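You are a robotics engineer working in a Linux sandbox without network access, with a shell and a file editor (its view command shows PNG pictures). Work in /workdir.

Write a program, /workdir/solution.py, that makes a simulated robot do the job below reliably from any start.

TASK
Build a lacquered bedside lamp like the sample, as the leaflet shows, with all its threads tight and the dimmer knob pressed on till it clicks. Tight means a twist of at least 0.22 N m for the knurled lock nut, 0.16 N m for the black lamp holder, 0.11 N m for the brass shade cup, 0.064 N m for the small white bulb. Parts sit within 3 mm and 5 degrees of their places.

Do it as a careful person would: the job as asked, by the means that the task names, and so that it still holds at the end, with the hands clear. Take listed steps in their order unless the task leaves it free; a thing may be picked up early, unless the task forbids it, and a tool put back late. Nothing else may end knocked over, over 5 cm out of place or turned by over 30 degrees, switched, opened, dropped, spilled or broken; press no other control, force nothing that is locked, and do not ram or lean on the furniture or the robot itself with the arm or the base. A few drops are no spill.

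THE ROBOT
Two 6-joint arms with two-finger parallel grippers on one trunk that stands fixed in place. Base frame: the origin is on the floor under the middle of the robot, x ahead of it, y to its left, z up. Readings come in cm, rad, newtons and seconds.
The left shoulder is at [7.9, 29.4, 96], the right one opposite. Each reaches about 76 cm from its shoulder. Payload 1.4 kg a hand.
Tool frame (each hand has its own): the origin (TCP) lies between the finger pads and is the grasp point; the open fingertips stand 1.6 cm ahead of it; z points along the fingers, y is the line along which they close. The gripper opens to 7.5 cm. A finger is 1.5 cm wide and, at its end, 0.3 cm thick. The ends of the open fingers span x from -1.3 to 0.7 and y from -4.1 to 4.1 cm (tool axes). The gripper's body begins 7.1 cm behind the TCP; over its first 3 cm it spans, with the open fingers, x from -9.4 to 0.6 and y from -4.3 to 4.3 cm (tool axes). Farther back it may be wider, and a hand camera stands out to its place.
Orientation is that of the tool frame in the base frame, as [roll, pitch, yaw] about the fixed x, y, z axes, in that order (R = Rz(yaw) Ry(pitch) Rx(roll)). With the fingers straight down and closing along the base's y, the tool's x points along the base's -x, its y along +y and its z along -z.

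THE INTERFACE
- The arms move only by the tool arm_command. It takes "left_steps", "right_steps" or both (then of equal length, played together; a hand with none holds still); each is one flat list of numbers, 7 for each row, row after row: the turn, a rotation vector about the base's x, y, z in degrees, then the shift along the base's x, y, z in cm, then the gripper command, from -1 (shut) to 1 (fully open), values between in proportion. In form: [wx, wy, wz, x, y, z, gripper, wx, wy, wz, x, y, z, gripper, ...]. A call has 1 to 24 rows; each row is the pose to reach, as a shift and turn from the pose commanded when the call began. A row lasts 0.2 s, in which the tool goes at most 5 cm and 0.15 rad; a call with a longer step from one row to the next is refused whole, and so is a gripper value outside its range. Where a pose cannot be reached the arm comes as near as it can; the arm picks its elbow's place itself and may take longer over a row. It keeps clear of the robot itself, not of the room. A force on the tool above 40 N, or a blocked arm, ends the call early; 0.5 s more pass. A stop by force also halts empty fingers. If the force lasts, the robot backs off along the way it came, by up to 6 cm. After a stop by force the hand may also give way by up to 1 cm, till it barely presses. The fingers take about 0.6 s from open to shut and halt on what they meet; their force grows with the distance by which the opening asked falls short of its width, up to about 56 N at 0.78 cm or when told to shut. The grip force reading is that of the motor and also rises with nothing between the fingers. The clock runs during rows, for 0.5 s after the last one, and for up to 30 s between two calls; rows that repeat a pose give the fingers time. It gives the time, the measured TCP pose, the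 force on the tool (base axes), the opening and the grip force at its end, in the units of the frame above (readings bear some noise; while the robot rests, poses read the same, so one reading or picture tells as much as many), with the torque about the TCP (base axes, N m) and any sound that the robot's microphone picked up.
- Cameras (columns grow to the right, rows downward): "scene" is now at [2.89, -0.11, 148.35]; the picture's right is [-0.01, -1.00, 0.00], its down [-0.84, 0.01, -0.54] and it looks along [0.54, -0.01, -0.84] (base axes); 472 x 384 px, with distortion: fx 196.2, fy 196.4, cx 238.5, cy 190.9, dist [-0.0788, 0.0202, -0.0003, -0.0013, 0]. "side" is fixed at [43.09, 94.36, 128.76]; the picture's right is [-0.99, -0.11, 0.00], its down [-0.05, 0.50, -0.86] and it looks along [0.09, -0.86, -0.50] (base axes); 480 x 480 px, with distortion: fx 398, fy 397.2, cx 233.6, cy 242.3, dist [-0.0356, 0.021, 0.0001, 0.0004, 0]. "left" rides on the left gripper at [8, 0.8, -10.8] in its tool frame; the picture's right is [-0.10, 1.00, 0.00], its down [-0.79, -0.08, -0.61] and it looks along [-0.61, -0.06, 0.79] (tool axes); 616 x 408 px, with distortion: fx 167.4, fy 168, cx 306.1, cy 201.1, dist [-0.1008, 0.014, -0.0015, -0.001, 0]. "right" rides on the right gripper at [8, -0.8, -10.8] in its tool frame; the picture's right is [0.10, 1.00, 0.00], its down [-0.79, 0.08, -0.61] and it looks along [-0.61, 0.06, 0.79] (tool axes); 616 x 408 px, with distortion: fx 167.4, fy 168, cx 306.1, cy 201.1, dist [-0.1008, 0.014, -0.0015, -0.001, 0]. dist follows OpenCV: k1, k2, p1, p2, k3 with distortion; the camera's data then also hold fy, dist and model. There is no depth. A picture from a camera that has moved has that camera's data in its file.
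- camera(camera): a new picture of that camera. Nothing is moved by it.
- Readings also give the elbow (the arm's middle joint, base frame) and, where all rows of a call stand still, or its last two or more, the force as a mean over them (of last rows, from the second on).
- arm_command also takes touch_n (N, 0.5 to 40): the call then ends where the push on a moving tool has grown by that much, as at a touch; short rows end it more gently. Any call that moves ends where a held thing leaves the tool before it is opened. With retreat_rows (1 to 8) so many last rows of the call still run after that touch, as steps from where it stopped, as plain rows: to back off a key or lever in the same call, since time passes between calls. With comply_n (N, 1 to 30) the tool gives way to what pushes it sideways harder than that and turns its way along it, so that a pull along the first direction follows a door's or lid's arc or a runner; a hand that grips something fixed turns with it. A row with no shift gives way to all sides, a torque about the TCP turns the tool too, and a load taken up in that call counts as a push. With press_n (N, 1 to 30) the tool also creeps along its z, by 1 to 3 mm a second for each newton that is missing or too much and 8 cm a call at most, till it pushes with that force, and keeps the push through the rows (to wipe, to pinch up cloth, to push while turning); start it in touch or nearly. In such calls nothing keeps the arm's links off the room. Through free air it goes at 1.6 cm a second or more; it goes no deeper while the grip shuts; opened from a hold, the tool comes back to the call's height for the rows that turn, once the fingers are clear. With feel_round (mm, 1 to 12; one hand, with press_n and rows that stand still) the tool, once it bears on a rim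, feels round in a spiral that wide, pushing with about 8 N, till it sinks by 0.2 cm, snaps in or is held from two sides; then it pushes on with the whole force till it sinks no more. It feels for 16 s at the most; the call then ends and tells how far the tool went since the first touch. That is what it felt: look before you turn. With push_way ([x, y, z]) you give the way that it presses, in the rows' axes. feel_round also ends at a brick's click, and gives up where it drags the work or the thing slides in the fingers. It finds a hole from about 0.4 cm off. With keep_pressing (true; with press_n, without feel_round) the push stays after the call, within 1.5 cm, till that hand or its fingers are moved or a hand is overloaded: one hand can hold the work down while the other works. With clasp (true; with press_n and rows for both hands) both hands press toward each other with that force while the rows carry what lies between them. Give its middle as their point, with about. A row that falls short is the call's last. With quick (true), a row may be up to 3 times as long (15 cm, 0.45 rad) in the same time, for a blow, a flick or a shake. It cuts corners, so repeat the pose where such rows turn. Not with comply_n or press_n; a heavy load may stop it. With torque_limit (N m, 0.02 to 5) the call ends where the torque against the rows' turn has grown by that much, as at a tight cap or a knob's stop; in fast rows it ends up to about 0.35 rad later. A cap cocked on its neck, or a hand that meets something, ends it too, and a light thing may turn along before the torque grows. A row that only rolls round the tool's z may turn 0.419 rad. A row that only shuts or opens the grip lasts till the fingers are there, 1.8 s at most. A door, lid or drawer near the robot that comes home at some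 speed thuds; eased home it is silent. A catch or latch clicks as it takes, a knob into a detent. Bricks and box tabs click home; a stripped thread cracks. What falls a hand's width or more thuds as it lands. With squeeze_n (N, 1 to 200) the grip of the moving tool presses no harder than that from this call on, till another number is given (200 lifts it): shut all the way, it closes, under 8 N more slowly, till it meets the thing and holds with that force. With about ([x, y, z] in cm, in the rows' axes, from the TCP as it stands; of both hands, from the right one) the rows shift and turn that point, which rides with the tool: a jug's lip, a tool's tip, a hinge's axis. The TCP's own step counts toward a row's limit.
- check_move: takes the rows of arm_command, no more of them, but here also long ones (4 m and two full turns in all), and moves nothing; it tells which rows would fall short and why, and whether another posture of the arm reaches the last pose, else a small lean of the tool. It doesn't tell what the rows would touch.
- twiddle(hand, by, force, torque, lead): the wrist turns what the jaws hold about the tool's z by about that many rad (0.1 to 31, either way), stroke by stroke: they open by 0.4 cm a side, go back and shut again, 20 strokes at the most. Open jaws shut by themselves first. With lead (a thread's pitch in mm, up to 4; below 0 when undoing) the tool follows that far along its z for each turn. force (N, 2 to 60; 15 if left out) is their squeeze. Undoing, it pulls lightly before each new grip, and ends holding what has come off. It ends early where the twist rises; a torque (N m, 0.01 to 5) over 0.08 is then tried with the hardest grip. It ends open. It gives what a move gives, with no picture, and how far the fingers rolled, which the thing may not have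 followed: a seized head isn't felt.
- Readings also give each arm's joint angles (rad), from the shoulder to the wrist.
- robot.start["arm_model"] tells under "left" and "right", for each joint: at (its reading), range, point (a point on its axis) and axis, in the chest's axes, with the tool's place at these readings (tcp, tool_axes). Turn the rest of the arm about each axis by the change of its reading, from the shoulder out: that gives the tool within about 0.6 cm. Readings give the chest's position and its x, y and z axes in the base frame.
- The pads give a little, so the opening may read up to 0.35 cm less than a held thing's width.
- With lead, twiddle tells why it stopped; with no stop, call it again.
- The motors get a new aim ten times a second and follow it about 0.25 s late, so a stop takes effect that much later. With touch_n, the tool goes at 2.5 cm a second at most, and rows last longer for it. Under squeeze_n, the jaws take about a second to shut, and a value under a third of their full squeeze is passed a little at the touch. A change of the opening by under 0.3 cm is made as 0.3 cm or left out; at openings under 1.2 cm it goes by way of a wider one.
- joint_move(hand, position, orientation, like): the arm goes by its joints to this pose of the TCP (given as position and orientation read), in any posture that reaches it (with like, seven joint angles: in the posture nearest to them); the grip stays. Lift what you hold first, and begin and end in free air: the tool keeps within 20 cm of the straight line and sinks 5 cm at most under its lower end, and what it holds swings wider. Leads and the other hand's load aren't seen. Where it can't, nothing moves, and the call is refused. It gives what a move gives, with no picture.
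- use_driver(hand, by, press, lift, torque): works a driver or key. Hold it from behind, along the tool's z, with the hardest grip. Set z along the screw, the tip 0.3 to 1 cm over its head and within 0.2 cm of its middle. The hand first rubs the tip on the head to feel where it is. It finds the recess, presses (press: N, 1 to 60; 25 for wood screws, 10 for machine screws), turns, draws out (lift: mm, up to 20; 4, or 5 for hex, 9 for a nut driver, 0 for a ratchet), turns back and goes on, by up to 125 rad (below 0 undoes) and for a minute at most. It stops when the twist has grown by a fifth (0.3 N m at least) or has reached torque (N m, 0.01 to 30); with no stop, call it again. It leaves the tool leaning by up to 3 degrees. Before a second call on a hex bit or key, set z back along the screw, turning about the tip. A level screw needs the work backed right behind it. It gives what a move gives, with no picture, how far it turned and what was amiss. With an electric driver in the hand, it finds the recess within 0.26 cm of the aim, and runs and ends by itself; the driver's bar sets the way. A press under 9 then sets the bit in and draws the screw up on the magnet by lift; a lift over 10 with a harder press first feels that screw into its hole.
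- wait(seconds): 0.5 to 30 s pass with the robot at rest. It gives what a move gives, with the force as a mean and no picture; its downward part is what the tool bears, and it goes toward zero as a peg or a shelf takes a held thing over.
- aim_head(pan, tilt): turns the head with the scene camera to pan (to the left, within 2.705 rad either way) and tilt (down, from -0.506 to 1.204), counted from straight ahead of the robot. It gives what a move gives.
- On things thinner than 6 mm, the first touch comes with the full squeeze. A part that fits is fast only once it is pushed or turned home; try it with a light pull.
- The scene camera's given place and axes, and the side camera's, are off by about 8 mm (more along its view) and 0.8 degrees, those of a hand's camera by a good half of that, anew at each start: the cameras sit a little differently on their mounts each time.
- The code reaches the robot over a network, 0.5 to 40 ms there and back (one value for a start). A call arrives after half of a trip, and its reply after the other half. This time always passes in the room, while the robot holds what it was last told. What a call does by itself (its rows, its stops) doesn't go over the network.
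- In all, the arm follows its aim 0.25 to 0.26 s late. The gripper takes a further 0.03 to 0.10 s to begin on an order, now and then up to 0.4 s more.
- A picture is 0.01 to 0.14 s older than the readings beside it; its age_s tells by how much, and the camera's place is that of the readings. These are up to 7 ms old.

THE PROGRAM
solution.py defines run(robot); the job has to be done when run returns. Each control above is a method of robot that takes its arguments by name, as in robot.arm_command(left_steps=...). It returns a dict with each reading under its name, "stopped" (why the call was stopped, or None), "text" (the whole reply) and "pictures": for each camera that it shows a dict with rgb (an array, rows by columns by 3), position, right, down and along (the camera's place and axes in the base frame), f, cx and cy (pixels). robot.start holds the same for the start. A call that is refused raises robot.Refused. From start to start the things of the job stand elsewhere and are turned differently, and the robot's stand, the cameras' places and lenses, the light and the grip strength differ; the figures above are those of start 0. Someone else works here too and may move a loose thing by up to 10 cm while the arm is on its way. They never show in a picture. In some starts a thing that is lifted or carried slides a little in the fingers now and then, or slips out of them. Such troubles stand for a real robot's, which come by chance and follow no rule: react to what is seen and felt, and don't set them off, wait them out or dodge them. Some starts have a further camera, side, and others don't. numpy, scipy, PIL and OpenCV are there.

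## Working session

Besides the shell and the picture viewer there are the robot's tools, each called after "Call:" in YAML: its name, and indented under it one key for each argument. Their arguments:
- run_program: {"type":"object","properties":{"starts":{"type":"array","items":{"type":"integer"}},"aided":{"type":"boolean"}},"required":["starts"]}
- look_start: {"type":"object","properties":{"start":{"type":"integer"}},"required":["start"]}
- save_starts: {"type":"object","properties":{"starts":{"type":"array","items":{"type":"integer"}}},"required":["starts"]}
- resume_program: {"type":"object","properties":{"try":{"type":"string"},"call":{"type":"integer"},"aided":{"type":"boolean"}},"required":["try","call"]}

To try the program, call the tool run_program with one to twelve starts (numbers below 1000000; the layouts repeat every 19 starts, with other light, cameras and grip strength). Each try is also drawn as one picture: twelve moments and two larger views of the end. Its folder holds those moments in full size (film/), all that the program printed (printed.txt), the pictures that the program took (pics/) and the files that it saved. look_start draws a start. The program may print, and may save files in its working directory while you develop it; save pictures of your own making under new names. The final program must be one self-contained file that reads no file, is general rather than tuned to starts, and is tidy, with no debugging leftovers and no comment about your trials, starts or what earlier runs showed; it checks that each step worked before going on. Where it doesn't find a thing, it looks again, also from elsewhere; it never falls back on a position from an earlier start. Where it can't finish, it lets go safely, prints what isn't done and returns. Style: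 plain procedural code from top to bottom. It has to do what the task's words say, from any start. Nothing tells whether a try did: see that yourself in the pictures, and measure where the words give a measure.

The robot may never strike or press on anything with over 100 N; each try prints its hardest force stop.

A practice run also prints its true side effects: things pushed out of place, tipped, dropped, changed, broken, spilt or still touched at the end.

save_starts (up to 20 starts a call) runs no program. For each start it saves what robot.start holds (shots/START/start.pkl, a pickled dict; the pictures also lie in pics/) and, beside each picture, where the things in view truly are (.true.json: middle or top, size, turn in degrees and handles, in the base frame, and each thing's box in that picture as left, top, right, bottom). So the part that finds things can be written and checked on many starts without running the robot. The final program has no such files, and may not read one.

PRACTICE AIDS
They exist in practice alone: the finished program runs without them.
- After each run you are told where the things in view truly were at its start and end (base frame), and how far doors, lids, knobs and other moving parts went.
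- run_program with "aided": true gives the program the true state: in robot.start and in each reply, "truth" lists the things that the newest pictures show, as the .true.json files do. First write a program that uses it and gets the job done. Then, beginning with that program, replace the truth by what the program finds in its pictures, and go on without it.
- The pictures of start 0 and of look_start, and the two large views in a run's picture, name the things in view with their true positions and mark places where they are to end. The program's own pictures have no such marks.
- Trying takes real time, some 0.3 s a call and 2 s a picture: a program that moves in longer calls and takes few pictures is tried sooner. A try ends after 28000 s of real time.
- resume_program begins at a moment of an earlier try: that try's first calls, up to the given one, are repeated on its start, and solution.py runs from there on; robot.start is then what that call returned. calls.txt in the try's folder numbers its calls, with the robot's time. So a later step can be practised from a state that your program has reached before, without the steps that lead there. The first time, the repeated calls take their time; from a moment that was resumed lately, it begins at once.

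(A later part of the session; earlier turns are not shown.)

```bash
cd /workdir && cat src/60_build.py
```

```text
# ---------------------------------------------------------------- putting on

# For the parts that do not just slip over the rod: the height of the rim that they go over or into, and how deep they are then in.
RIMS = {"nut": (ROD_TOP, 0.35), "holder": (ROD_TOP, 0.25), "cup": (HOLDER_TOP, 0.35), "bulb": (HOLDER_TOP, 0.35),
        "shade": (21.4, 0.4), "crown": (28.2, 0.4), "knob": (3.15, 0.2)}
# For the threaded parts: their turns and pitch, the twist that makes them tight, and the squeeze for tightening them.
THREADS = {"nut": (6, 0.15, 0.22, 45), "holder": (3, 0.15, 0.16, 45), "cup": (3, 0.2, 0.11, 22), "bulb": (3, 0.267, 0.064, 22)}


def rim_of(thing):
    """The middle of the rim that a thing goes over or into."""
    if thing["kind"] == "knob":
        return pin_top()
    if thing["kind"] == "crown":
        return apply(room_pose(first("shade"))[0], (RIMS["crown"][0] - first("shade")["level"]) * UP)
    return on_lamp(RIMS.get(thing["kind"], [ROD_TOP])[0])


def seat_of(thing):
    """The frame on the lamp's base in which a thing rests; a threaded one as far down as it has been turned."""
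    turns, pitch = THREADS.get(thing["kind"], (0, 0))[:2]
    place = pose_of(first("pin"))[:2, 3] if thing["kind"] == "knob" else (0, 0)
    return frame([*place, thing["level"] + pitch * max(0, turns - thing.get("turned", 0) / 360)])


def put_on_lamp(thing):
    sigma = [0.08, 0.08, 0.1, 0.02, 0.02, 0] if thing["kind"] in ("shade", "crown") else [0.04, 0.04, 0.1, 0, 0, 0]
    put(thing, seat_of(thing), sigma, "base")


def is_seated(thing):
    if thing["on"] != "base":
        return False
    error = np.linalg.inv(seat_of(thing)) @ pose_of(thing)
    return np.linalg.norm(error[:3, 3]) < 0.7 and error[2, 2] > np.cos(0.12)


def carry_over(hand, thing):
    """Carries the held thing to a little over where it goes on."""
    thing.update(carried=True, turned=0)
    above = approach_pose(hand, thing, pose_of(thing))
    if thing["kind"] == "knob":
        travel(hand, posture_for(hand, above @ frame([0, 0, -4])))
        glide(hand, above)
    else:
        travel(hand, posture_for(hand, above))


def line_up(hand, thing, offset):
    """Brings the held thing upright to just above its rim, by the pictures of both hands."""
    base = first("base")
    for _ in range(5):
        pose, goal = room_pose(thing)[0], rim_of(thing) + 0.7 * UP
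        if np.linalg.norm(goal - pose[:3, 3]) > 0.9 or pose[2, 2] < np.cos(0.035):
            glide(hand, upright_pose(pose_of(thing), goal, hand_heading(hand)))
        watch(other(hand), rim_of(thing))
        relax(hand)
        loosen(thing["name"], [0.05, 0.03, 0.05, 0, 0.003, 0])
        loosen(base["name"], [0.03, 0.03, 0, 0, 0, 0])
        pictures = look(HANDS, [(thing, SLIDE), (base, SHIFT)])
        pose, goal = room_pose(thing)[0], rim_of(thing) + 0.7 * UP + offset
        miss = np.linalg.norm((goal - pose[:3, 3])[:2])
        log("  over", *[p["match"].get(t["name"]) for p in pictures for t in (thing, base)], value(thing["name"]), on_lamp(0)[:2], miss, pose[:2, 2])  #D
        log("   absent", [shows_colour([p], thing["kind"], room_pose(base)[0] @ seat_of(thing)) for p in pictures], level=2)  #D
        if fit_of(pictures, base) < 0.3:
            raise Trouble("the lamp is not where it was")
        if pose[2, 2] < 0:
            raise Trouble(f"the {thing['kind']} is upside down")
        if pose[2, 2] > np.cos(0.045) and settle(hand, pose_of(thing)[:3, 3], goal, 0.05, 0.35) and miss < 0.4:
            return


def comes_away(hand):
    """Pulls lightly upward, and tells whether the hand has risen. A thing that has taken its thread holds it back."""
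    height = tool_now(hand)[2, 3]
    sink(hand, -1.7)
    log("  pulled", tool_now(hand)[2, 3] - height)  #D
    if tool_now(hand)[2, 3] - height > 0.6:
        return True
    relax(hand)
    return False


def set_over(hand, thing):
    """Lines the held thing up and lowers it till its foot is well under the rim; tries round about if it is held up."""
    depth = RIMS.get(thing["kind"], (ROD_TOP, 0.33))[1]
    for attempt in range(9):
        line_up(hand, thing, 0.09 * np.sqrt(attempt) * level_way(137.5 * attempt))
        sink(hand, (room_pose(thing)[0][:3, 3] - rim_of(thing))[2] + depth + 0.5)
        for help_in in ("wiggle", "push", "wiggle", "push", None):
            sunk = rim_of(thing) - room_pose(thing)[0][:3, 3]
            log("  sunk", sunk, (ARM[hand]["command"] - ARM[hand]["motor"])[1] * 1000, probe(thing))  #D
            if sunk[2] > depth * (1 - 0.05 * attempt) and np.hypot(*sunk[:2]) < 0.6:
                return
            if help_in == "wiggle":
                wiggle(hand)
            elif help_in == "push" and sunk[2] > 0.1:
                sink(hand, 0.8)
        if not comes_away(hand) and thing["kind"] in THREADS:
            return
    raise Trouble(f"the {thing['kind']} does not go into its place")


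def lower(hand, thing, height):
    """Takes the held thing down to a height on the lamp, if it is still above that, and sets it upright again."""
    foot = room_pose(thing)[0][:3, 3]
    foot[2] = min(foot[2], on_lamp(height)[2])
    glide(hand, upright_pose(pose_of(thing), foot, hand_heading(hand)), 0.35)


def bring_to_rest(hand, thing):
    """Lowers the held thing, with next to no force, till it rests on its seat."""
    height = seat_of(thing)[2, 3]
    if room_pose(thing)[0][2, 3] > on_lamp(height + 0.5)[2]:
        lower(hand, thing, height + 0.35)
    for _ in range(3):
        sink(hand, np.clip(room_pose(thing)[0][2, 3] - on_lamp(height - 0.4)[2], 0.3, 1.0))
        log("  rest", on_lamp(height) - room_pose(thing)[0][:3, 3], room_pose(thing)[0][:2, 2], (ARM[hand]["command"] - ARM[hand]["motor"])[1] * 1000, probe(thing))  #D
        if room_pose(thing)[0][2, 3] < on_lamp(height + 0.12)[2]:
            return


def set_on(thing):
    """Sets a part into the rim under it, or slips it down the rod as far as the hand can go."""
    hand = fetch(thing)
    carry_over(hand, thing)
    set_over(hand, thing)
    if thing["kind"] in RIMS:
        bring_to_rest(hand, thing)
    else:
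        tool = tool_now(hand)
        lower(hand, thing, max(thing["level"] + 0.15, ROD_TOP + 1.5 - 7.1 / max(-tool[2, 2], 0.6), ROD_TOP + 8.5 - body_height(tool)))
    set_jaws(hand, GRIPS[thing["kind"]][0] + 1.4)
    put_on_lamp(thing)
    back_off(hand)


def check_seated(thing):
    """Looks whether a part that has been let go on the lamp is there, and the shade or the crown whether it stands straight."""
    watch(other(STATE["busy"]), rim_of(thing))
    loosen(first("base")["name"], [0.05, 0.05, 0, 0, 0, 0])
    pictures = look(HANDS, [(thing, TOPPLE)] * (thing["kind"] in RIMS))
    shares = [shows_colour([picture], thing["kind"], room_pose(thing)[0]) for picture in pictures]
    log("  placed", thing["name"], [p["match"].get(thing["name"]) for p in pictures], shares, value(thing["name"]), on_lamp(0)[:2], true(thing["kind"].split()[-1]) if DEV.get("probe") else "")  #D
    if max(shares) < 0.3:
        lose(thing)
        raise Trouble(f"the {thing['kind']} is not to be seen on the lamp")
    if not is_seated(thing):
        raise Trouble(f"the {thing['kind']} sits crooked")


# ---------------------------------------------------------------- threads

# Parts are turned by swinging the hand round the lamp, up to 54 degrees either way. It takes hold on their flats, 36 degrees apart.
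SWING, FLAT = 54, 36


def ramp(angle, pace):
    """The angles, row by row, of a turn that starts and ends gently."""
    count = int(abs(angle) / pace) + 3
    speeds = np.minimum(np.minimum(np.arange(1, count + 1) / 2, np.arange(count, 0, -1) / 3), 1)
    return angle * np.cumsum(speeds) / speeds.sum()


def turning_pose(hand, thing, angle):
    """The tool frame for turning a thing on the lamp, at an angle from the shoulder's bearing."""
    return grip_pose(thing, 68, shoulder_bearing(hand, on_lamp(0)) + angle)


def stand_by(hand):
    """Brings a hand to where it sees the lamp's base and is out of the way of the other one's strokes."""
    for angle, tilt in ((75, 15), (68, 25), (60, 35), (50, 35)):
        heading = -angle * side_of(hand)
        goal = posture_for(hand, hand_pose(on_lamp(21) - 24 * level_way(heading), tilt, heading))
        if is_clear(hand, goal, 1.0):
            break
    travel(hand, goal)
    relax(hand)
    look([hand])


def follow_lamp(hand):
    """Looks with a hand that stands by whether the lamp has shifted."""
    loosen(first("base")["name"], [0.1, 0.1, 0, 0, 0, 0])
    look([hand], [(first("base"), SHIFT)])


def swing_open(hand, thing, angles):
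    """Takes the open hand round a thing on the lamp through those angles."""
    ARM[hand]["grip"] = grip_for(GRIPS[thing["kind"]][0] + 2)
    trace(hand, [frame(STATE["miss"]) @ turning_pose(hand, thing, angle) for angle in angles])


def swing_back(hand, thing, angle):
    """Swings the open hand to where a stroke begins, and learns by how much it misses that place."""
    now = hand_heading(hand) - shoulder_bearing(hand, on_lamp(0))
    swing_open(hand, thing, now + ramp(angle - now, 7.8))
    STATE["miss"] = np.clip(STATE["miss"] + 0.6 * (turning_pose(hand, thing, angle) - tool_now(hand))[:3, 3], -0.4, 0.4)
    follow_lamp(other(hand))
    log("    lamp", DEV["last"]["match"].get(first("base")["name"]), on_lamp(0)[:2], STATE["miss"], level=2)  #D


def turn_by(hand, start, angles):
    """Turns the shut hand clockwise from a frame, about the lamp's axis, which then lies just between the jaws."""
    axis = apply(start, apply(np.linalg.inv(start), on_lamp(0) + (start[2, 3] - TABLE) * UP) * [1, 0, 1])
    trace(hand, [turn_about(axis, -np.radians(angle) * UP) @ start for angle in angles])


def note_turn(thing, angle):
    thing["turned"] += angle
    thing["anchor"] = seat_of(thing)


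def twist_on_lamp(hand):
    """The torque about the lamp's axis that the arm's motors give, joint friction included."""
    reply = STATE["reply"]
    return reply[hand + "_wrist_torque"][2] + np.cross(tool_now(hand)[:3, 3] - on_lamp(0), reply[hand + "_force"])[2] / 100


def try_pull(hand, thing, held):
    """Pulls lightly at a thing on the lamp. If it has not taken its thread, it comes away and is then held in that frame."""
    if comes_away(hand):
        put(thing, held, [0.1, 0.05, 0.1, 0.005, 0.02, 0.005], hand)
        lift(hand, thing)
    log("  after pull", probe(thing))  #D


def start_thread(hand, thing):
    """Sets the held thing on its thread and gives it a first turn."""
    carry_over(hand, thing)
    set_over(hand, thing)
    bring_to_rest(hand, thing)
    stand_by(other(hand))
    held = pose_of(thing)
    put_on_lamp(thing)
    note_turn(thing, FLAT)
    turn_by(hand, raised(tool_now(hand), -0.5), ramp(FLAT, 3))
    try_pull(hand, thing, held)


def take_again(thing):
    """Takes hold of a threaded thing that is on the lamp already and pulls at it. Gives the hand."""
    hand = min(HANDS, key=lambda each: abs(shoulder_bearing(each, on_lamp(0))) + whim(15))
    STATE["busy"], ARM[hand]["grip"] = hand, grip_for(GRIPS[thing["kind"]][0] + 2)
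    stand_by(other(hand))
    travel(hand, posture_for(hand, turning_pose(hand, thing, 0) @ frame([0, 0, -6])))
    follow_lamp(hand)
    glide(hand, turning_pose(hand, thing, 0))
    settle(hand, np.zeros(3), turning_pose(hand, thing, 0)[:3, 3], 0.2, 0.15)
    take_hold(hand, thing, 25)
    try_pull(hand, thing, held_frame(thing, tool_now(hand)))
    return hand


def run_down(hand, thing):
    """Screws a thing down in long strokes, with a light grip, to a little short of its seat."""
    readings = []
    while (left := 360 * THREADS[thing["kind"]][0] - FLAT - thing["turned"]) > 10:
        begin = SWING - (SWING + thing["turned"]) % FLAT
        angle = min(left, begin + SWING)
        swing_back(hand, thing, begin)
        take_hold(hand, thing, 12)
        note_turn(thing, angle)
        turn_by(hand, tool_now(hand), ramp(angle, 7.8))
        readings.append(twist_on_lamp(hand))
        log("   stroke", STATE["reply"]["t"], thing["turned"], on_lamp(0)[:2], ARM[hand]["width"], readings[-1], np.array(STATE["reply"][hand + "_force"]), probe(thing))  #D
        if readings[-1] > np.median(readings) + 0.15:
            return


def free_twist(hand, thing):
    """The twist that the arm's own friction takes as it turns by two flats, as a polynomial of the angle turned."""
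    angles, readings = np.arange(8, 2 * FLAT + 1, 8), []
    swing_back(hand, thing, FLAT)
    for angle in angles:
        swing_open(hand, thing, [FLAT - angle + 4, FLAT - angle])
        readings.append(twist_on_lamp(hand))
    log("   free", np.array(readings))  #D
    return np.polyfit(angles, readings, 2)


def tighten(hand, thing):
    """Turns a thing on in small steps till the twist is amply enough, or has been enough over a long turn."""
    need, squeeze = THREADS[thing["kind"]][2:]
    friction, firm_turn = free_twist(hand, thing), 0
    for _ in range(10):
        swing_back(hand, thing, FLAT)
        take_hold(hand, thing, squeeze)
        start, angle, readings = tool_now(hand), 0, [0]
        while angle < 2 * FLAT:
            step = 3 if readings[-1] > 0.05 or firm_turn or angle % 6 else 6
            turn_by(hand, start, [angle + step / 2, angle + step])
            note_turn(thing, step)
            angle += step
            readings.append(twist_on_lamp(hand) - np.polyval(friction, angle))
            firm_turn += step * (min(readings[-2:]) > need + 0.06)
            if min(readings[-2:]) > need + 0.12 or firm_turn > 15:
                log("   tight", thing["name"], thing["turned"], angle, firm_turn, np.array(readings[1:]), probe(thing), level=0)  #D
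                return
        log("   window", thing["turned"], np.array(readings[1:]), probe(thing))  #D
    raise Trouble(f"the {thing['kind']} does not get tight")


def screw_on(thing):
    hand = take_again(thing) if thing["on"] == "base" else fetch(thing)
    for _ in range(4):
        if thing["on"] == hand:
            start_thread(hand, thing)
    if thing["on"] == hand:
        raise Trouble(f"the {thing['kind']} does not take its thread")
    STATE["miss"] = np.zeros(3)
    set_jaws(hand, GRIPS[thing["kind"]][0] + 2)
    glide(hand, turning_pose(hand, thing, hand_heading(hand) - shoulder_bearing(hand, on_lamp(0))))
    run_down(hand, thing)
    tighten(hand, thing)
    note_turn(thing, 360)
    set_jaws(hand, GRIPS[thing["kind"]][0] + 2)
    back_off(hand)
    follow_lamp(other(hand))


# ---------------------------------------------------------------- the knob

STIFFNESS = np.array([80, 80, 80, 10, 10, 10])


def look_for_pin():
    """Finds the knob's pin on the base from several sides."""
    pictures, front = [], on_lamp(2.5, np.array([-4.7, 0, 0]))
    THINGS[:] = [thing for thing in THINGS if thing["kind"] != "pin"]
    forget_wobbles()
    for hand in HANDS:
        STATE["busy"], ARM[hand]["grip"] = hand, 1.0
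        for back, rise, tilt, swing in np.array([(7, 7, 35, 0), (7, 3, 42, 15)]) + whim([1, 1, 3, 15]):
            heading = shoulder_bearing(hand, front) + swing * side_of(hand)
            goal = posture_for(hand, hand_pose(front - back * level_way(heading) + rise * UP, tilt, heading))
            if is_clear(hand, goal, 1.0):
                travel(hand, goal)
                pictures.append(photograph(hand))
    adjust(pictures)
    pose = find_pin(pictures)
    keep_pictures(pictures[-1:], pictures)  #D
    if pose is None:
        raise Trouble("the knob's pin is not to be seen")
    THINGS.append(dict(name="pin", kind="pin", level=0))
    put(first("pin"), pose, [0.07, 0.07, 0.03, 0, 0, 0], "base")


def has_clicked():
    return "snap" in STATE["heard"] or "click" in STATE["heard"]


def press_home(hand):
    """Presses down with the fingertips, harder and harder, till something clicks."""
    start = ARM[hand]["motor"]
    tool, axes, points = chain(hand, start)
    push = 0.12 * level_way(hand_heading(hand)) - UP
    per_newton = np.cross(axes, apply(tool, [0.5, 0, 1.3]) - points) @ push / 100 / STIFFNESS
    with contextlib.suppress(Trouble):
        for force in range(4, 35, 3):
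            send(hand, [start + share * per_newton for share in (force - 1.5, force, force)])
            log("   press", force, STATE["reply"][hand + "_force"], apply(tool_now(hand), [0.7, 0, 1.6]) - pin_top(), ARM[hand]["width"], STATE["heard"])  #D
            if has_clicked():
                break
        send(hand, [start + share * per_newton for share in np.linspace(force, 0, 5)])


def fit_knob(knob):
    """Sets the knob on its pin and presses it home."""
    if first("pin") is None or knob["anchor"] is None or off_axis(room_pose(knob)[0]) > 7:
        look_for_pin()
    hand = fetch(knob)
    carry_over(hand, knob)
    STATE["heard"] = ""
    set_over(hand, knob)
    bring_to_rest(hand, knob)
    put_on_lamp(knob)
    for _ in range(3):
        take_hold(hand, knob, 55)
        press_home(hand)
        set_jaws(hand, GRIPS["knob"][0] + 1.4)
        if has_clicked():
            back_off(hand)
            return
        glide(hand, raised(grip_pose(knob, 50, hand_heading(hand)), 0.3))
    lose(knob)
    raise Trouble("the knob does not click")


# ---------------------------------------------------------------- the job

def free_hand(hand):
    """Sets down what a hand holds, or else opens it and takes it a little away."""
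    thing = held_thing(hand)
    if thing:
        set_jaws(hand, 0)
        if not grips(hand, thing):
            lose(thing)
        elif thing["kind"] in THREADS and off_axis(room_pose(thing)[0]) < 2 and not comes_away(hand):
            put_on_lamp(thing)
        else:
            lift(hand, thing)
            set_down(hand, thing)
            return
    set_jaws(hand, max(ARM[hand]["width"] + 2, 4))
    with contextlib.suppress(Trouble):
        if off_axis(tool_now(hand)) < 7:
            back_off(hand)
        else:
            glide(hand, drawn_up(tool_now(hand), 4))


def recover(thing):
    """Frees the working hand and looks where everything is. A part that was lost on its way may have slid into its place."""
    with contextlib.suppress(Trouble):
        park(other(STATE["busy"]))
    free_hand(STATE["busy"])
    survey()
    if thing.get("carried") and thing["on"] == "table" and (thing["anchor"] is None or off_axis(pose_of(thing)) < 1):
        put_on_lamp(thing)


def find_everything():
    """Looks over the table till all things are found, three times at most."""
    for retries in range(3):
        STATE["retries"] = retries
        reset_belief()
        survey()
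        log("missing", [thing["kind"] for thing in THINGS if thing["anchor"] is None], level=0)  #D
        if all(thing["anchor"] is not None for thing in THINGS):
            return
    if first("base")["anchor"] is None:
        raise Trouble("the lamp's base is not to be seen")


def build_in(thing):
    """Puts a part on the lamp and checks it; tries again where something goes wrong."""
    for retries in range(8):
        STATE["retries"] = retries
        try:
            if retries:
                recover(thing)
            if thing["kind"] in THREADS:
                screw_on(thing)
            elif thing["kind"] == "knob":
                fit_knob(thing)
            else:
                if not is_seated(thing):
                    set_on(thing)
                check_seated(thing)
            return
        except Trouble as trouble:
            print(f"Trouble with the {thing['kind']}: {trouble}")
            log("TROUBLE", thing["name"], STATE["reply"]["t"], trouble, level=2)  #D
    raise Trouble(f"the {thing['kind']} could not be put on")


def run(robot):
    set_up_arms(robot)
    done = 0
    try:
        find_everything()
        for thing in THINGS[:len(PARTS)]:
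            build_in(thing)
            checkpoint(thing["name"])  #D
            done += 1
        print("The lamp is built.")
    except Trouble as trouble:
        print(f"Stopped: {trouble}. Not done: {', '.join(kind for kind, _ in PARTS[done:])}.")
        with contextlib.suppress(Trouble):
            free_hand(STATE["busy"])
    for hand in HANDS:
        with contextlib.suppress(Trouble):
            park(hand)
```

```bash
cd /workdir && cat src/30_vision.py
```

```text
# ---------------------------------------------------------------- pictures

GRID = np.stack(np.meshgrid(np.arange(15, 85, 0.25), np.arange(-65, 70, 0.25), [TABLE], indexing="ij"), -1)[:, :, 0]
HUES = {"red": (335, 378), "yellow": (18, 70), "green": (95, 185), "blue": (195, 270)}


def camera_frame(data):
    return frame(data["position"], Rotation.from_matrix(np.array([data["right"], data["down"], data["along"]]).T).as_matrix())


def place_camera(picture):
    """Sets the picture's camera frame and tool frames from the present belief."""
    name = picture["camera"]
    picture["tools"] = {hand: true_tool(hand, picture[hand]) for hand in HANDS}
    carrier, motion = picture["tools"].get(name, (np.eye(4), 0))
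    picture["pose"] = carrier @ nudged(picture["mount"], name + " mount")
    picture["motion"] = motion + twists(name + " mount", picture["pose"][:3, 3], carrier[:3, :3])


def project(picture, points):
    """Pixel places of points; far outside the picture for those beside or behind the camera."""
    local = (points - picture["pose"][:3, 3]) @ picture["pose"][:3, :3]
    ahead = local[..., 2] > 0.25 * np.linalg.norm(local, axis=-1)
    x, y = (np.where(ahead, local[..., k] / np.maximum(local[..., 2], 1e-6), 4.0) for k in (0, 1))
    k1, k2, p1, p2, k3 = picture["dist"]
    r2 = x * x + y * y
    gain = 1 + r2 * (k1 + r2 * (k2 + r2 * k3))
    return np.stack([picture["f"] * (x * gain + 2 * p1 * x * y + p2 * (r2 + 2 * x * x)) + picture["cx"],
                     picture["fy"] * (y * gain + 2 * p2 * x * y + p1 * (r2 + 2 * y * y)) + picture["cy"]], -1)


def sample(image, pixels):
    pixels = np.atleast_3d(pixels.T).T.astype(np.float32) if pixels.ndim == 2 else pixels.astype(np.float32)
    return cv2.remap(image, pixels[..., 0], pixels[..., 1], cv2.INTER_LINEAR)


def free_view(picture):
    """Mask of the pixels that the robot itself does not cover."""
    mask = np.zeros(picture["rgb"].shape[:2], np.uint8)
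    mask[3:-3, 3:-3] = 1
    for hand in HANDS:
        state, own = picture[hand], hand == picture["camera"]
        tool = picture["tools"][hand][0]
        pieces = [apply(tool, piece) for piece in fingers(state["width"]) + ([BODY[0] - 1.5 * UP, BODY[1]] if own else BODY)]
        if not own:
            pieces += links(chain(hand, state["motor"])[2])
        for k, piece in enumerate(pieces):
            pixels = project(picture, piece)
            pixels = pixels[np.abs(pixels).max(1) < 1500]
            if len(pixels):
                hull = cv2.convexHull(pixels.round().astype(np.int32))
                cv2.fillConvexPoly(mask, hull, 0)
                cv2.polylines(mask, [hull], True, 0, 2 + own if k < 4 and STATE["calibrated"] else 17)
    return mask


def links(points):
    """The upper arm, the forearm and the wrist as convex pieces."""
    joint = 3.6 * np.array([[x, y, z] for x in (-1, 1) for y in (-1, 1) for z in (-1, 1)])
    return [np.vstack([points[k] + joint, points[k + 1] + joint]) for k in range(1, 5)]


def develop(data, camera):
    """Makes a picture ready for use, with its colours as shares of the table's colour."""
    picture = dict(data, camera=camera, mount=camera_frame(data), **{hand: posture(hand) for hand in HANDS})
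    if camera in HANDS:
        picture["mount"] = np.linalg.inv(chain(camera, ARM[camera]["motor"])[0]) @ picture["mount"]
    place_camera(picture)
    picture["free"] = free_view(picture)
    colours = picture["rgb"].astype(np.float32)
    pixels = project(picture, GRID[70:200:4, 90:450:4].reshape(-1, 3))
    bare = (sample(picture["free"], pixels)[0] > 0) & ~covered(pixels, [line for _, line in known_outlines(picture)], 3.0)
    seen = sample(colours, pixels)[0][bare]
    if len(seen) > 100:
        ARM.get(camera, STATE)["white"] = np.median(seen[seen.min(1) >= np.percentile(seen.min(1), 30)], axis=0) + 1
    picture["colours"] = colours / ARM.get(camera, STATE)["white"]
    return picture


def colour_masks(colours):
    """Which of the colours, given as shares of the table's, are those of the parts and of the bare table."""
    hue, strength, light = cv2.split(cv2.cvtColor(colours, cv2.COLOR_RGB2HSV))
    coloured = (strength > 0.3) & (strength * light > 0.07)
    masks = {name: coloured & ((hue - low) % 360 < high - low) for name, (low, high) in HUES.items()}
    masks["black"] = (light < 0.45) & (strength * light < 0.12)
    masks["table"] = (light > 0.6) & (strength < 0.16)
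    return masks


def seen_from_above(picture, points, lines):
    """The pixel places of points, and which of them the picture shows steeply enough, past the robot and those outlines."""
    free = picture["free"].copy()
    for _, pixels, _ in lines:
        cv2.fillConvexPoly(free, pixels.round().astype(np.int32), 0)
    pixels, sight = project(picture, points), picture["pose"][:3, 3] - points
    return pixels, (sample(free, pixels) > 0) & (sight[..., 2] > 0.42 * np.linalg.norm(sight, axis=-1))


def top_view(pictures, height):
    """The table as seen from above at that height over it: the pictures' median, past the robot and the known things."""
    grid, layers = GRID + height * UP, []
    for picture in pictures:
        pixels, valid = seen_from_above(picture, grid, [line for _, line in known_outlines(picture)])
        colours = sample(picture["colours"], pixels)
        bare = cv2.erode((colour_masks(colours)["table"] & valid).astype(np.float32), np.ones((5, 5)))[..., None]
        colours *= (cv2.blur(bare, (41, 41))[..., None] + 0.001) / (cv2.blur(colours * bare, (41, 41)) + 0.001)
        layers.append(np.where(valid[..., None], colours, np.inf))
    layers = np.sort(layers, axis=0)
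    count = np.isfinite(layers).sum(0, keepdims=True)
    median = sum(np.take_along_axis(layers, np.maximum(count - k, 0) // 2, 0)[0] for k in (0, 1)) / 2
    return np.where(count[0] > 0, median, 1).astype(np.float32), count[0, ..., 0] > 0


def find_spots(pictures, height=0.9):
    """Patches of one colour that stand free on the table: their colour, middle and radius."""
    colours, valid = top_view(pictures, height)
    masks = colour_masks(colours)
    masks["white"] = masks["table"] & (cv2.GaussianBlur(colours.min(2), (0, 0), 1.0) > 1.06)
    masks["any"] = ~masks["table"]
    spots = []
    for colour in ("red", "yellow", "green", "blue", "black", "white", "any"):
        mask = cv2.morphologyEx(masks[colour].astype(np.uint8), cv2.MORPH_CLOSE, np.ones((3, 3)))
        for contour in cv2.findContours(mask, cv2.RETR_LIST, cv2.CHAIN_APPROX_SIMPLE)[0]:
            hull = cv2.convexHull(contour)
            moments = cv2.moments(hull)
            radius = 0.25 * np.sqrt(moments["m00"] / np.pi)
            if not 0.6 < radius < 9 or cv2.arcLength(hull, True) * 0.25 > 9.5 * radius or cv2.contourArea(contour, True) > 0:
                continue
            middle = np.array([moments["m10"], moments["m01"]]) / moments["m00"]
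            rays = hull[:, 0] - middle
            ring = middle + rays * (1 + 4 / np.linalg.norm(rays, axis=1, keepdims=True))
            if sample(masks["table"].astype(np.uint8), ring).mean() > 0.5:
                spots.append(dict(colour=colour, radius=radius, whole=sample(valid.astype(np.uint8), ring).mean() > 0.85,
                                  point=GRID[0, 0] + [0.25 * middle[1], 0.25 * middle[0], height]))
    return spots


# ---------------------------------------------------------------- fitting the belief to the pictures

def improve(prior, jacobian, residual):
    """One Gauss-Newton step of the belief, from a prior given as mean and inverse covariance."""
    mean, information = prior
    BELIEF["cov"] = np.linalg.inv(information + jacobian.T @ jacobian)
    BELIEF["mean"] = BELIEF["mean"] + BELIEF["cov"] @ (information @ (mean - BELIEF["mean"]) - jacobian.T @ residual)


def align(pictures):
    """Brings the hand cameras' pictures into rough agreement with the first picture by their patches of colour."""
    prior = BELIEF["mean"].copy(), np.linalg.inv(BELIEF["cov"])
    spots = [[spot for spot in find_spots([picture]) if spot["whole"] and spot["colour"] not in ("white", "any")]
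             for picture in pictures]
    sights = [np.array([np.linalg.solve(picture["pose"], np.r_[spot["point"], 1])[:3] for spot in found]).reshape(-1, 3)
              for picture, found in zip(pictures, spots)]
    for scale in (4, 3, 2, 1.5, 1, 0.7, 0.5, 0.5):
        seen = []
        for picture, sight in zip(pictures, sights):
            place_camera(picture)
            rays = sight @ picture["pose"][:3, :3].T
            rays /= rays[:, 2:]
            points = picture["pose"][:3, 3] + rays * (TABLE + 0.9 - picture["pose"][2, 3])
            shifts = picture["motion"][:3] - np.cross(points[:, None], picture["motion"][3:].T).transpose(0, 2, 1)
            seen.append((points[:, :2], (shifts - rays[..., None] * shifts[:, 2:])[:, :2]))
        rows, residuals = [], []
        for found, (points, shifts) in zip(spots[1:], seen[1:]):
            for spot, point, shift in zip(found, points, shifts):
                alike = np.array([each["colour"] == spot["colour"] and 0.6 < spot["radius"] / each["radius"] < 1.7
                                  for each in spots[0]])
                gaps = np.linalg.norm(point - seen[0][0], axis=1) + 100 * ~alike
                k = gaps.argmin()
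                weight = 2 / (1 + (gaps[k] / scale) ** 2)
                rows.append(weight * (shift - seen[0][1][k]))
                residuals.append(weight * (point - seen[0][0][k]))
        improve(prior, np.vstack(rows), np.concatenate(residuals))
    for picture in pictures:
        place_camera(picture)


def outline(picture, cloud):
    """Points along the outline of a convex piece, with their pixel places and outward normals; None if out of view."""
    pixels = project(picture, cloud)
    if np.abs(pixels).max() > 1500:
        return None
    corners = cv2.convexHull(pixels.astype(np.float32), returnPoints=False)[:, 0]
    corners = np.r_[corners, corners[0]]
    sides = np.diff(pixels[corners], axis=0)
    along = np.r_[0, np.cumsum(np.linalg.norm(sides, axis=1))]
    stops = (np.arange(36) + 0.5) / 36 * along[-1]
    side = np.searchsorted(along, stops) - 1
    share = ((stops - along[side]) / np.diff(along)[side])[:, None]
    points = cloud[corners[side]] * (1 - share) + cloud[corners[side + 1]] * share
    normals = sides[side][:, ::-1] * [1, -1] / np.diff(along)[side, None]
    return points, project(picture, points), normals


def find_edges(picture, pixels, normals, span):
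    """How far along each normal the nearest strong edge lies, and its contrast."""
    steps = np.arange(-span - 1.5, span + 1.51, 0.25)
    places = (pixels[:, None] + normals[:, None] * steps[:, None]).astype(np.float32)
    colours = cv2.remap(picture["colours"], places[..., 0], places[..., 1], cv2.INTER_CUBIC)
    contrast, outside, steps = np.linalg.norm(colours[:, 6:] - colours[:, :-6], axis=2), colours[:, 6:], steps[3:-3]
    greyness = np.clip(1.6 - 2.5 * np.ptp(outside, axis=2) / (outside.max(2) + 0.05), 0.15, 1)
    best = (contrast * greyness * np.exp(-0.5 * (steps / span) ** 2))[:, 3:-3].argmax(1) + 3
    row = np.arange(len(pixels))
    for _ in range(3):
        best = np.clip(best - 1 + contrast[row[:, None], best[:, None] + [-1, 0, 1]].argmax(1), 2, len(steps) - 3)
    before, peak, after = (contrast[row, best + k] for k in (-2, 0, 2))
    return steps[best] + np.clip(0.25 * (before - after) / np.minimum(before - 2 * peak + after, -1e-6), -0.5, 0.5), peak


def covered(pixels, lines, margin):
    """Which pixel places lie inside any of the outlines, or within the margin of one."""
    inside = np.zeros(len(pixels), bool)
    for _, places, normals in lines:
        inside |= (pixels @ normals.T - (places * normals).sum(1)).max(1) < margin
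    return inside


def measure(picture, line, usable, span):
    """Compares an outline with the picture: the gaps in pixels, their contrast, and how a twist of the thing moves them."""
    points, pixels, normals = (part[usable] for part in line)
    gaps, contrast = find_edges(picture, pixels, normals, span)
    slopes = ((project(picture, points[:, None] + 0.01 * np.eye(3)) - pixels[:, None]) * normals[:, None]).sum(2) / 0.01
    return -gaps, contrast, np.c_[slopes, np.cross(points, slopes)]


def outlines(picture, kind, pose):
    return [outline(picture, apply(pose, cloud)) for cloud in clouds(kind)]


def compare(picture, kind, lines, others, span):
    """Measures what can be seen of a thing's outline past the robot and the other things."""
    results = []
    for line in lines if kind in ("holder", "bulb") else lines[:1]:
        if line is not None:
            usable = sample(picture["free"], line[1])[0] > 0
            usable &= ~covered(line[1], others, 2.0) & ~covered(line[1], [o for o in lines if o and o is not line], 1.0)
            if usable.sum() > 5:
                results.append(measure(picture, line, usable, span))
    return [np.concatenate(part) for part in zip(*results)]


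def trust(gaps, contrast, span):
    return np.clip(contrast / 0.2 - 0.2, 0, 1) / (1 + (gaps / (0.3 * span)) ** 2)


def adjust(pictures, spans=(3, 2, 1.5), prior=None):
    """Fits the belief to the outlines of the things in the pictures."""
    prior = prior or (BELIEF["mean"].copy(), np.linalg.inv(BELIEF["cov"]))
    things = placed_things()
    for span in spans:
        rows, residuals = [np.zeros((0, len(prior[0])))], [np.zeros(0)]
        for picture in pictures:
            place_camera(picture)
            poses = [room_pose(thing, picture["tools"]) for thing in things]
            lines = [outlines(picture, thing["kind"], pose) for thing, (pose, _) in zip(things, poses)]
            picture["match"] = {}
            for thing, (_, motion), own in zip(things, poses, lines):
                others = [line for group in lines if group is not own for line in group if line]
                result = compare(picture, thing["kind"], own, others, span)
                if not result or (thing["kind"], thing["on"]) == ("bulb", "table"):
                    continue
                gaps, contrast, slopes = result
                weights = trust(gaps, contrast, span)
                picture["match"][thing["name"]] = weights.mean(), len(gaps)
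                picture.setdefault("gaps", {})[thing["name"]] = gaps, contrast  #D
                if weights.mean() > 0.3 * (span < 2.5):
                    block = np.c_[slopes @ (motion - picture["motion"]), gaps]
                    block -= 0.6 * weights @ block / (weights.sum() + 1)
                    block *= np.sqrt(weights)[:, None] / (0.3 if thing["kind"] == "base" else 0.7)
                    rows.append(block[:, :-1])
                    residuals.append(block[:, -1])
        improve(prior, np.vstack(rows), np.concatenate(residuals))
    for picture in pictures:
        place_camera(picture)


def colour_share(pictures, colour, points):
    """The share of these points that show the colour, wherever the pictures show them. Glare counts half."""
< truncated lines 281-297 >
...things."""
    return [(KINDS[thing["kind"]][0], line) for thing in placed_things() if thing is not leave_out
            for line in outlines(picture, thing["kind"], room_pose(thing, picture["tools"])[0]) if line]


def hiding(picture, kind, pose):
    """The known outlines within which that of a thing in this frame cannot be made out."""
    cloud, eye = apply(pose, clouds(kind)[0]), picture["pose"][:3, 3]
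    distance, lowest = np.linalg.norm(cloud.mean(0) - eye), cloud[:, 2].min()
    return [line for colour, line in picture["known"] if colour == KINDS[kind][0]
            or line[0][:, 2].max() > lowest + 0.5 and np.linalg.norm(line[0] - eye, axis=1).min() < distance]


def fit_outline(pictures, kind, pose, freedom, spans=(5, 3, 2, 1.5)):
    """Shifts and turns a frame, as the columns of freedom allow, till a thing of that kind fits the pictures.

    Gives how well it fits then, and the frame."""
    others = [hiding(picture, kind, pose) for picture in pictures]
    for span in spans:
        results = [compare(picture, kind, outlines(picture, kind, pose), lines, span) for picture, lines in zip(pictures, others)]
        if not any(results):
            return 0.0, pose
        gaps, contrast, slopes = (np.concatenate(part) for part in zip(*filter(None, results)))
        weights = trust(gaps, contrast, span)
        if weights.mean() < 0.12:
            return 0.0, pose
        slopes = np.c_[slopes[:, :3], slopes[:, 3:] - np.cross(pose[:3, 3], slopes[:, :3])] @ freedom
        step = -freedom @ np.linalg.solve(slopes.T @ (slopes * weights[:, None]) + np.eye(6), slopes.T @ (weights * gaps))
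        pose = frame(pose[:3, 3] + step[:3], turn(step[3:]) @ pose[:3, :3])
    return weights.sum() / (len(weights) + 15) * min(1, 0.2 + 1.5 * shows_colour(pictures, kind, pose)), pose


def best_of(fits):
    return max(fits, key=lambda fit: fit[0], default=(0.0, None))


def try_kind(pictures, kind, point):
    """Fits an upright thing on the table near a point. The sample differs from the bare base by its shade."""
    score, pose = fit_outline(pictures, kind, frame([*point[:2], TABLE]), np.diag([1.0, 1, 0, 0, 0, 0]))
    if kind in ("base", "sample") and score > 0 and not STATE["calibrated"]:
        shaded = colour_share(pictures, "yellow", apply(pose, np.linspace(21 * UP, 27 * UP, 10))) > 0.35
        score *= shaded == (kind == "sample")
    return score, pose


def follow_up(pictures, thing, sigma):
    """Looks round about a thing's believed place, in case it has moved by about sigma. Gives its new frame, or None."""
    kind, carrier, pose = thing["kind"], carrier_of(thing)[0], room_pose(thing)[0]
    freedom = np.kron(np.eye(2), carrier[:3, :3]) * sigma
    for picture in pictures:
        picture["known"] = known_outlines(picture, thing)
    doubtful = thing.get("fallen") and thing["on"] in HANDS and len(pictures) > 1 and kind not in EITHER_WAY_UP
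    near = fit_outline(pictures, kind, pose, 0.2 * freedom, (3, 2, 1.5))
    far = best_of(fit_outline(pictures, kind, start, freedom, (span, span, 5, 3, 2, 1.5))
                  for start in [pose] + [upside_down(kind, pose)] * bool(doubtful) for span in (6, 12))
    log("    follow", thing["name"], near[0], far[0], (np.linalg.inv(pose) @ far[1])[:3, 2:].T.ravel(), level=2)  #D
    if far[0] > max(near[0] + (0.16 if thing["on"] == "base" else 0.08), 0.25):
        log("  MOVED", thing["name"], near[0], far[0], far[1][:3, 3] - pose[:3, 3], far[1][:3, 2], level=0)  #D
        return np.linalg.inv(carrier) @ far[1]
    return None


def colour_votes(pictures, colour, layer):
    """For each point of a level layer, the share of the pictures that show a colour there which no known thing accounts for."""
    votes, count = np.zeros(layer.shape[:2], np.float32), 0.7
    for picture in pictures:
        pixels, valid = seen_from_above(picture, layer, [
            line for own_colour, line in picture["known"] if own_colour == colour or line[0][:, 2].max() > layer[0, 0, 2]])
        masks = colour_masks(sample(picture["colours"], pixels))
        glossy_black = ~np.any([masks[name] for name in ("table", *HUES)], axis=0)
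        votes += valid & (glossy_black if colour == "black" else masks[colour])
        count = count + valid
    return votes / count


def coloured_places(pictures, kind):
    """The points over the table, the likeliest first, round which a kind's colour shows that was not there at first."""
    grid, size, scores = GRID[::2, ::2] + np.array([0.6, 1.5, 3.0, 4.0])[:, None, None, None] * UP, radius_of(kind), []
    for layer in grid:
        now, before = (colour_votes(each, KINDS[kind][0], layer) for each in (pictures, STATE["first pictures"]))
        new = np.maximum(now - cv2.dilate(before, np.ones((3, 3))), 0) ** 2
        scores.append(cv2.GaussianBlur(new, (0, 0), size) - 0.6 * cv2.GaussianBlur(new, (0, 0), 4 * size))
    scores, places = np.array(scores), []
    while scores.max() > 0.04 and len(places) < 4:
        places.append(grid[np.unravel_index(scores.argmax(), scores.shape)])
        scores[np.linalg.norm((grid - places[-1])[..., :2], axis=-1) < 1.5 * size + 1] = 0
    return places


def resting_pose(kind, point, tilt, heading, floor=TABLE):
    """The frame of a thing that lies on a floor with its middle over a point and its axis tilted toward a heading."""
    pose = frame(rotation=Rotation.from_euler("ZY", [heading, tilt], degrees=True).as_matrix())
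    points = apply(pose, np.vstack(clouds(kind)))
    pose[:3, 3] = np.r_[point[:2] - 0.5 * height_of(kind) * pose[:2, 2], floor - points[:, 2].min()]
    return pose


def find_fallen(pictures, thing):
    """Looks for a thing in any way that it may have come to rest: upright, upside down, on its side, or on or against another."""
    kind, fits = thing["kind"], []
    for picture in pictures:
        picture["known"] = known_outlines(picture)
    flat, free = np.array([1, 1, 0, 0, 0, 0]), np.array([1, 1, 0.5, 0.15, 0.15, 0.15])
    for point in coloured_places(pictures, kind):
        views = [picture for picture in pictures if sample(picture["free"], project(picture, point + CIRCLE[::8])).all()]
        views = sorted(views, key=lambda picture: np.linalg.norm(picture["pose"][:3, 3] - point))[:8]
        floor = max(TABLE, point[2] - height_of(kind) / 2)
        starts = [(resting_pose(kind, point, tilt, 0), flat, 0.03 * (tilt > 0)) for tilt in (0, 180)]
        starts += [(resting_pose(kind, point, tilt, 0, floor), free, 0.08 + 0.03 * (tilt > 0)) for tilt in (0, 180)]
        starts += [(resting_pose(kind, point, tilt, heading), free, 0.1) for tilt in (35, 90, 140) for heading in range(0, 360, 45)]
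        for pose, freedom, doubt in starts:
            score, pose = fit_outline(views, kind, pose, np.diag(freedom), (7, 5, 4, 3, 2, 1.5))
            if points_of(thing, pose)[:, 2].min() > TABLE - 0.35:
                fits.append((score - doubt, pose, 0.3 * freedom))
    STATE["fits"] = fits  #D
    score, *found = best_of(fits)
    log("  fallen", thing["name"], score, found[0] is not None and (found[0][:3, 3], found[0][:3, 2]), level=0)  #D
    if score > 0.3:
        put(thing, *found)
        thing["fallen"] = True


def table_top(colours, valid):
    """Mask of the table in a view from above."""
    bare = cv2.erode((colour_masks(colours)["table"] & valid).astype(np.uint8), np.ones((7, 7)))
    largest = max(cv2.findContours(bare, cv2.RETR_EXTERNAL, cv2.CHAIN_APPROX_SIMPLE)[0], key=cv2.contourArea)
    return cv2.fillConvexPoly(np.zeros_like(bare), cv2.convexHull(largest), 1)


def find_bulb(pictures, near=None):
    """The frame of the lying bulb, or None. It is bluer than the table and its shadow, and its cap is darker than its glass."""
    colours, valid = top_view(pictures, 1.3)
    light = colours.mean(2).clip(0.5, 1.3)
    blue = ((colours[..., 2] - colours[..., :2].mean(2)) / light).clip(-0.02, 0.07)
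    odd = (np.ptp(colours, axis=2) > 0.2).astype(np.float32) + 0.3 * ~valid
    region = table_top(colours, valid) if near is None else np.linalg.norm(GRID[..., :2] - near[:2], axis=2) < 5.5
    offsets, best = np.moveaxis(np.mgrid[-20:21, -20:21] * 0.25, 0, -1), (0.0, None)
    for heading in np.radians(np.arange(0, 360, 4)):
        along, across = offsets @ [np.cos(heading), np.sin(heading)], offsets @ [-np.sin(heading), np.cos(heading)]
        size = np.hypot(along / 2.0, across / 1.25)
        glass, cap = np.clip(5 - 5 * size, 0, 1), np.clip(2.8 - 4 * np.maximum(abs(along - 2.85), abs(across)), 0, 1)
        ring = ((size > 1.15) & (size < 1.9) | (np.hypot(along - 2.85, across) < 1.8)) & (np.hypot(along - 2.7, across) > 1.1) & (size > 1.15)
        glass, cap, ring = (part / part.sum() for part in (glass, cap, ring))
        score = sum(np.tanh(cv2.filter2D(image, -1, kernel) / scale) for image, kernel, scale in (
            (blue, glass - ring, 0.06), (blue, cap - ring, 0.08), (light, glass - ring, 0.4), (light, glass - cap, 0.5)))
        score = region * (score - 2 * cv2.filter2D(odd, -1, glass + ring))
        cell = np.unravel_index(score.argmax(), score.shape)
        if score[cell] > best[0]:
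            weights = np.exp(30 * (score - score[cell]))
            best = score[cell], lying_bulb((GRID * weights[..., None]).sum((0, 1)) / weights.sum(), heading)
    STATE["bulb score"] = best[0]  #D
    return best[1] if best[0] > 0.9 else None


def find_pin(pictures):
    """The frame of the knob's pin on the lamp's base, or None. It is less red than the base beside it, and not as bright as glare."""
    headings = np.arange(80, 280, 0.5)
    points = np.array([[on_lamp(height, 4.7 * level_way(heading)) for heading in headings] for height in (2.7, 2.85, 3.0)])
    scores = np.zeros(len(headings) - 40)
    for picture in pictures:
        pixels = project(picture, points)
        colours, free = sample(picture["colours"], pixels).mean(0), sample(picture["free"], pixels).all(0)
        red, green, _ = ((colours[:-40] + colours[40:]) / 2 - colours[20:-20]).T
        scores += np.clip(np.minimum(red - green, red + 0.1), -0.03, 0.15) * (free[:-40] & free[40:])
    weights = np.maximum(scores - 0.7 * scores.max(), 0) * (np.abs(np.arange(len(scores)) - scores.argmax()) < 16)
    STATE["pin scores"] = scores  #D
    log("  pin", scores.max(), len(pictures), headings[20:-20] @ weights / (weights.sum() + 1e-9))  #D
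    return frame(4.7 * level_way(headings[20:-20] @ weights / weights.sum()) + 2.5 * UP) if scores.max() > 0.17 else None


def search(pictures, wanted):
    """Looks in the pictures for the wanted upright things, and places those that it finds."""
    kinds, fits, sites = sorted({thing["kind"] for thing in wanted}), [], []
    spots = [spot for spot in find_spots(pictures)
             if all(np.linalg.norm(spot["point"][:2] - each[:2]) > 1 for each in STATE["clutter"])]
    for picture in pictures:
        picture["known"] = known_outlines(picture)
    for kind in kinds:
        for spot in find_spots(pictures, 3.9) if kind == "shade" else spots:
            views = [p for p in pictures if p["pose"][2, 3] - TABLE > 0.35 * np.linalg.norm(p["pose"][:3, 3] - spot["point"])]
            glaring = spot["colour"] == "white" and kind in ("disc", "spacer", "nut", "cup")
            if (spot["colour"] in (KINDS[kind][0], "any") or glaring) and 0.5 < spot["radius"] / radius_of(kind) < 2:
                fits.append((*try_kind(views, kind, spot["point"]), kind))
    for score, pose, kind in sorted(fits, key=lambda fit: -fit[0]):
        gaps = [np.linalg.norm(site["place"] - pose[:3, 3]) for site in sites]
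        near = [(gap, site) for gap, site in zip(gaps, sites) if gap < site["radius"] + 0.7 * radius_of(kind)]
        if not near:
            sites.append({"place": pose[:3, 3], "radius": radius_of(kind), kind: (score, pose)})
        elif near[0][0] < 1.5:
            near[0][1].setdefault(kind, (score, pose))
    STATE["sites"] = sites if len(wanted) > 10 else STATE.get("sites")  #D
    scores = np.array([[site.get(thing["kind"], [0])[0] for site in sites] for thing in wanted]).reshape(len(wanted), -1)
    for row, column in zip(*linear_sum_assignment(scores, maximize=True)):
        if scores[row, column] > 0.25:
            put(wanted[row], sites[column][wanted[row]["kind"]][1], [0.5, 0.5, 0, 0, 0, 0])


def missing_things():
    return [thing for thing in THINGS if thing["anchor"] is None and thing["kind"] != "bulb"]


def fit_of(pictures, thing):
    """How well a thing's outline fitted the pictures when the belief was last adjusted to them."""
    matches = np.array([picture["match"].get(thing["name"], (0, 0)) for picture in pictures])
    return matches[:, 0] @ matches[:, 1] / (matches[:, 1].sum() + 5)


def first_sight(pictures):
    """Finds all things, and with them the errors of the arms and cameras."""
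    THINGS[:] = [dict(name=f"{kind} {k}", kind=kind, level=level, anchor=None, on="table", tried=[])
                 for k, (kind, level) in enumerate(PARTS + [("base", 0), ("sample", 0)])]
    start = dict(BELIEF)
    align(pictures)
    for _ in range(2):
        for thing in THINGS:
            lose(thing)
        for _ in range(2):
            if missing_things():
                search(pictures, missing_things())
        size = len(start["mean"])
        mean, cov = BELIEF["mean"].copy(), BELIEF["cov"].copy()
        mean[:size], cov[:size, :size] = start["mean"], start["cov"]
        adjust(pictures, (4, 3, 2, 1.5), (mean, np.linalg.inv(cov)))
    place_bulb(pictures)
    known = obstacles()
    STATE["clutter"] = [[*spot["point"][:2], spot["radius"], TABLE + 2.3, TABLE] for spot in find_spots(pictures)
                        if spot["colour"] != "white" and room_around(spot["point"], known) > 1.5]
    for picture in pictures:
        picture["known"] = known_outlines(picture)
    STATE.update({"calibrated": True, "first pictures": pictures})


def place_bulb(pictures):
    bulb = first("bulb")
    if bulb["on"] == "table":
        lose(bulb)
        pose = find_bulb(pictures)
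        if pose is not None:
            put(bulb, pose, [0] * 6)


def second_sight(pictures):
    """Finds out which things on the table are no longer where they were, and where they are now."""
    before = [(thing, pose_of(thing)) for thing in placed_things() if thing["on"] == "table" and thing["kind"] != "bulb"]
    for thing, _ in before:
        loosen(thing["name"], [0.1, 0.1, 0, 0, 0, 0])
    adjust(pictures)
    for thing, _ in before:
        if fit_of(pictures, thing) < 0.3:
            log("  gone", thing["name"], fit_of(pictures, thing), level=0)  #D
            lose(thing)
    for thing in missing_things()[::-1]:
        if thing["level"]:
            find_fallen(pictures, thing)
        if thing["anchor"] is None:
            search(pictures, [thing])
    for thing, pose in before:
        if thing["anchor"] is None:
            put(thing, pose, [0.3, 0.3, 0, 0, 0, 0])
    adjust(pictures)
    place_bulb(pictures)
```

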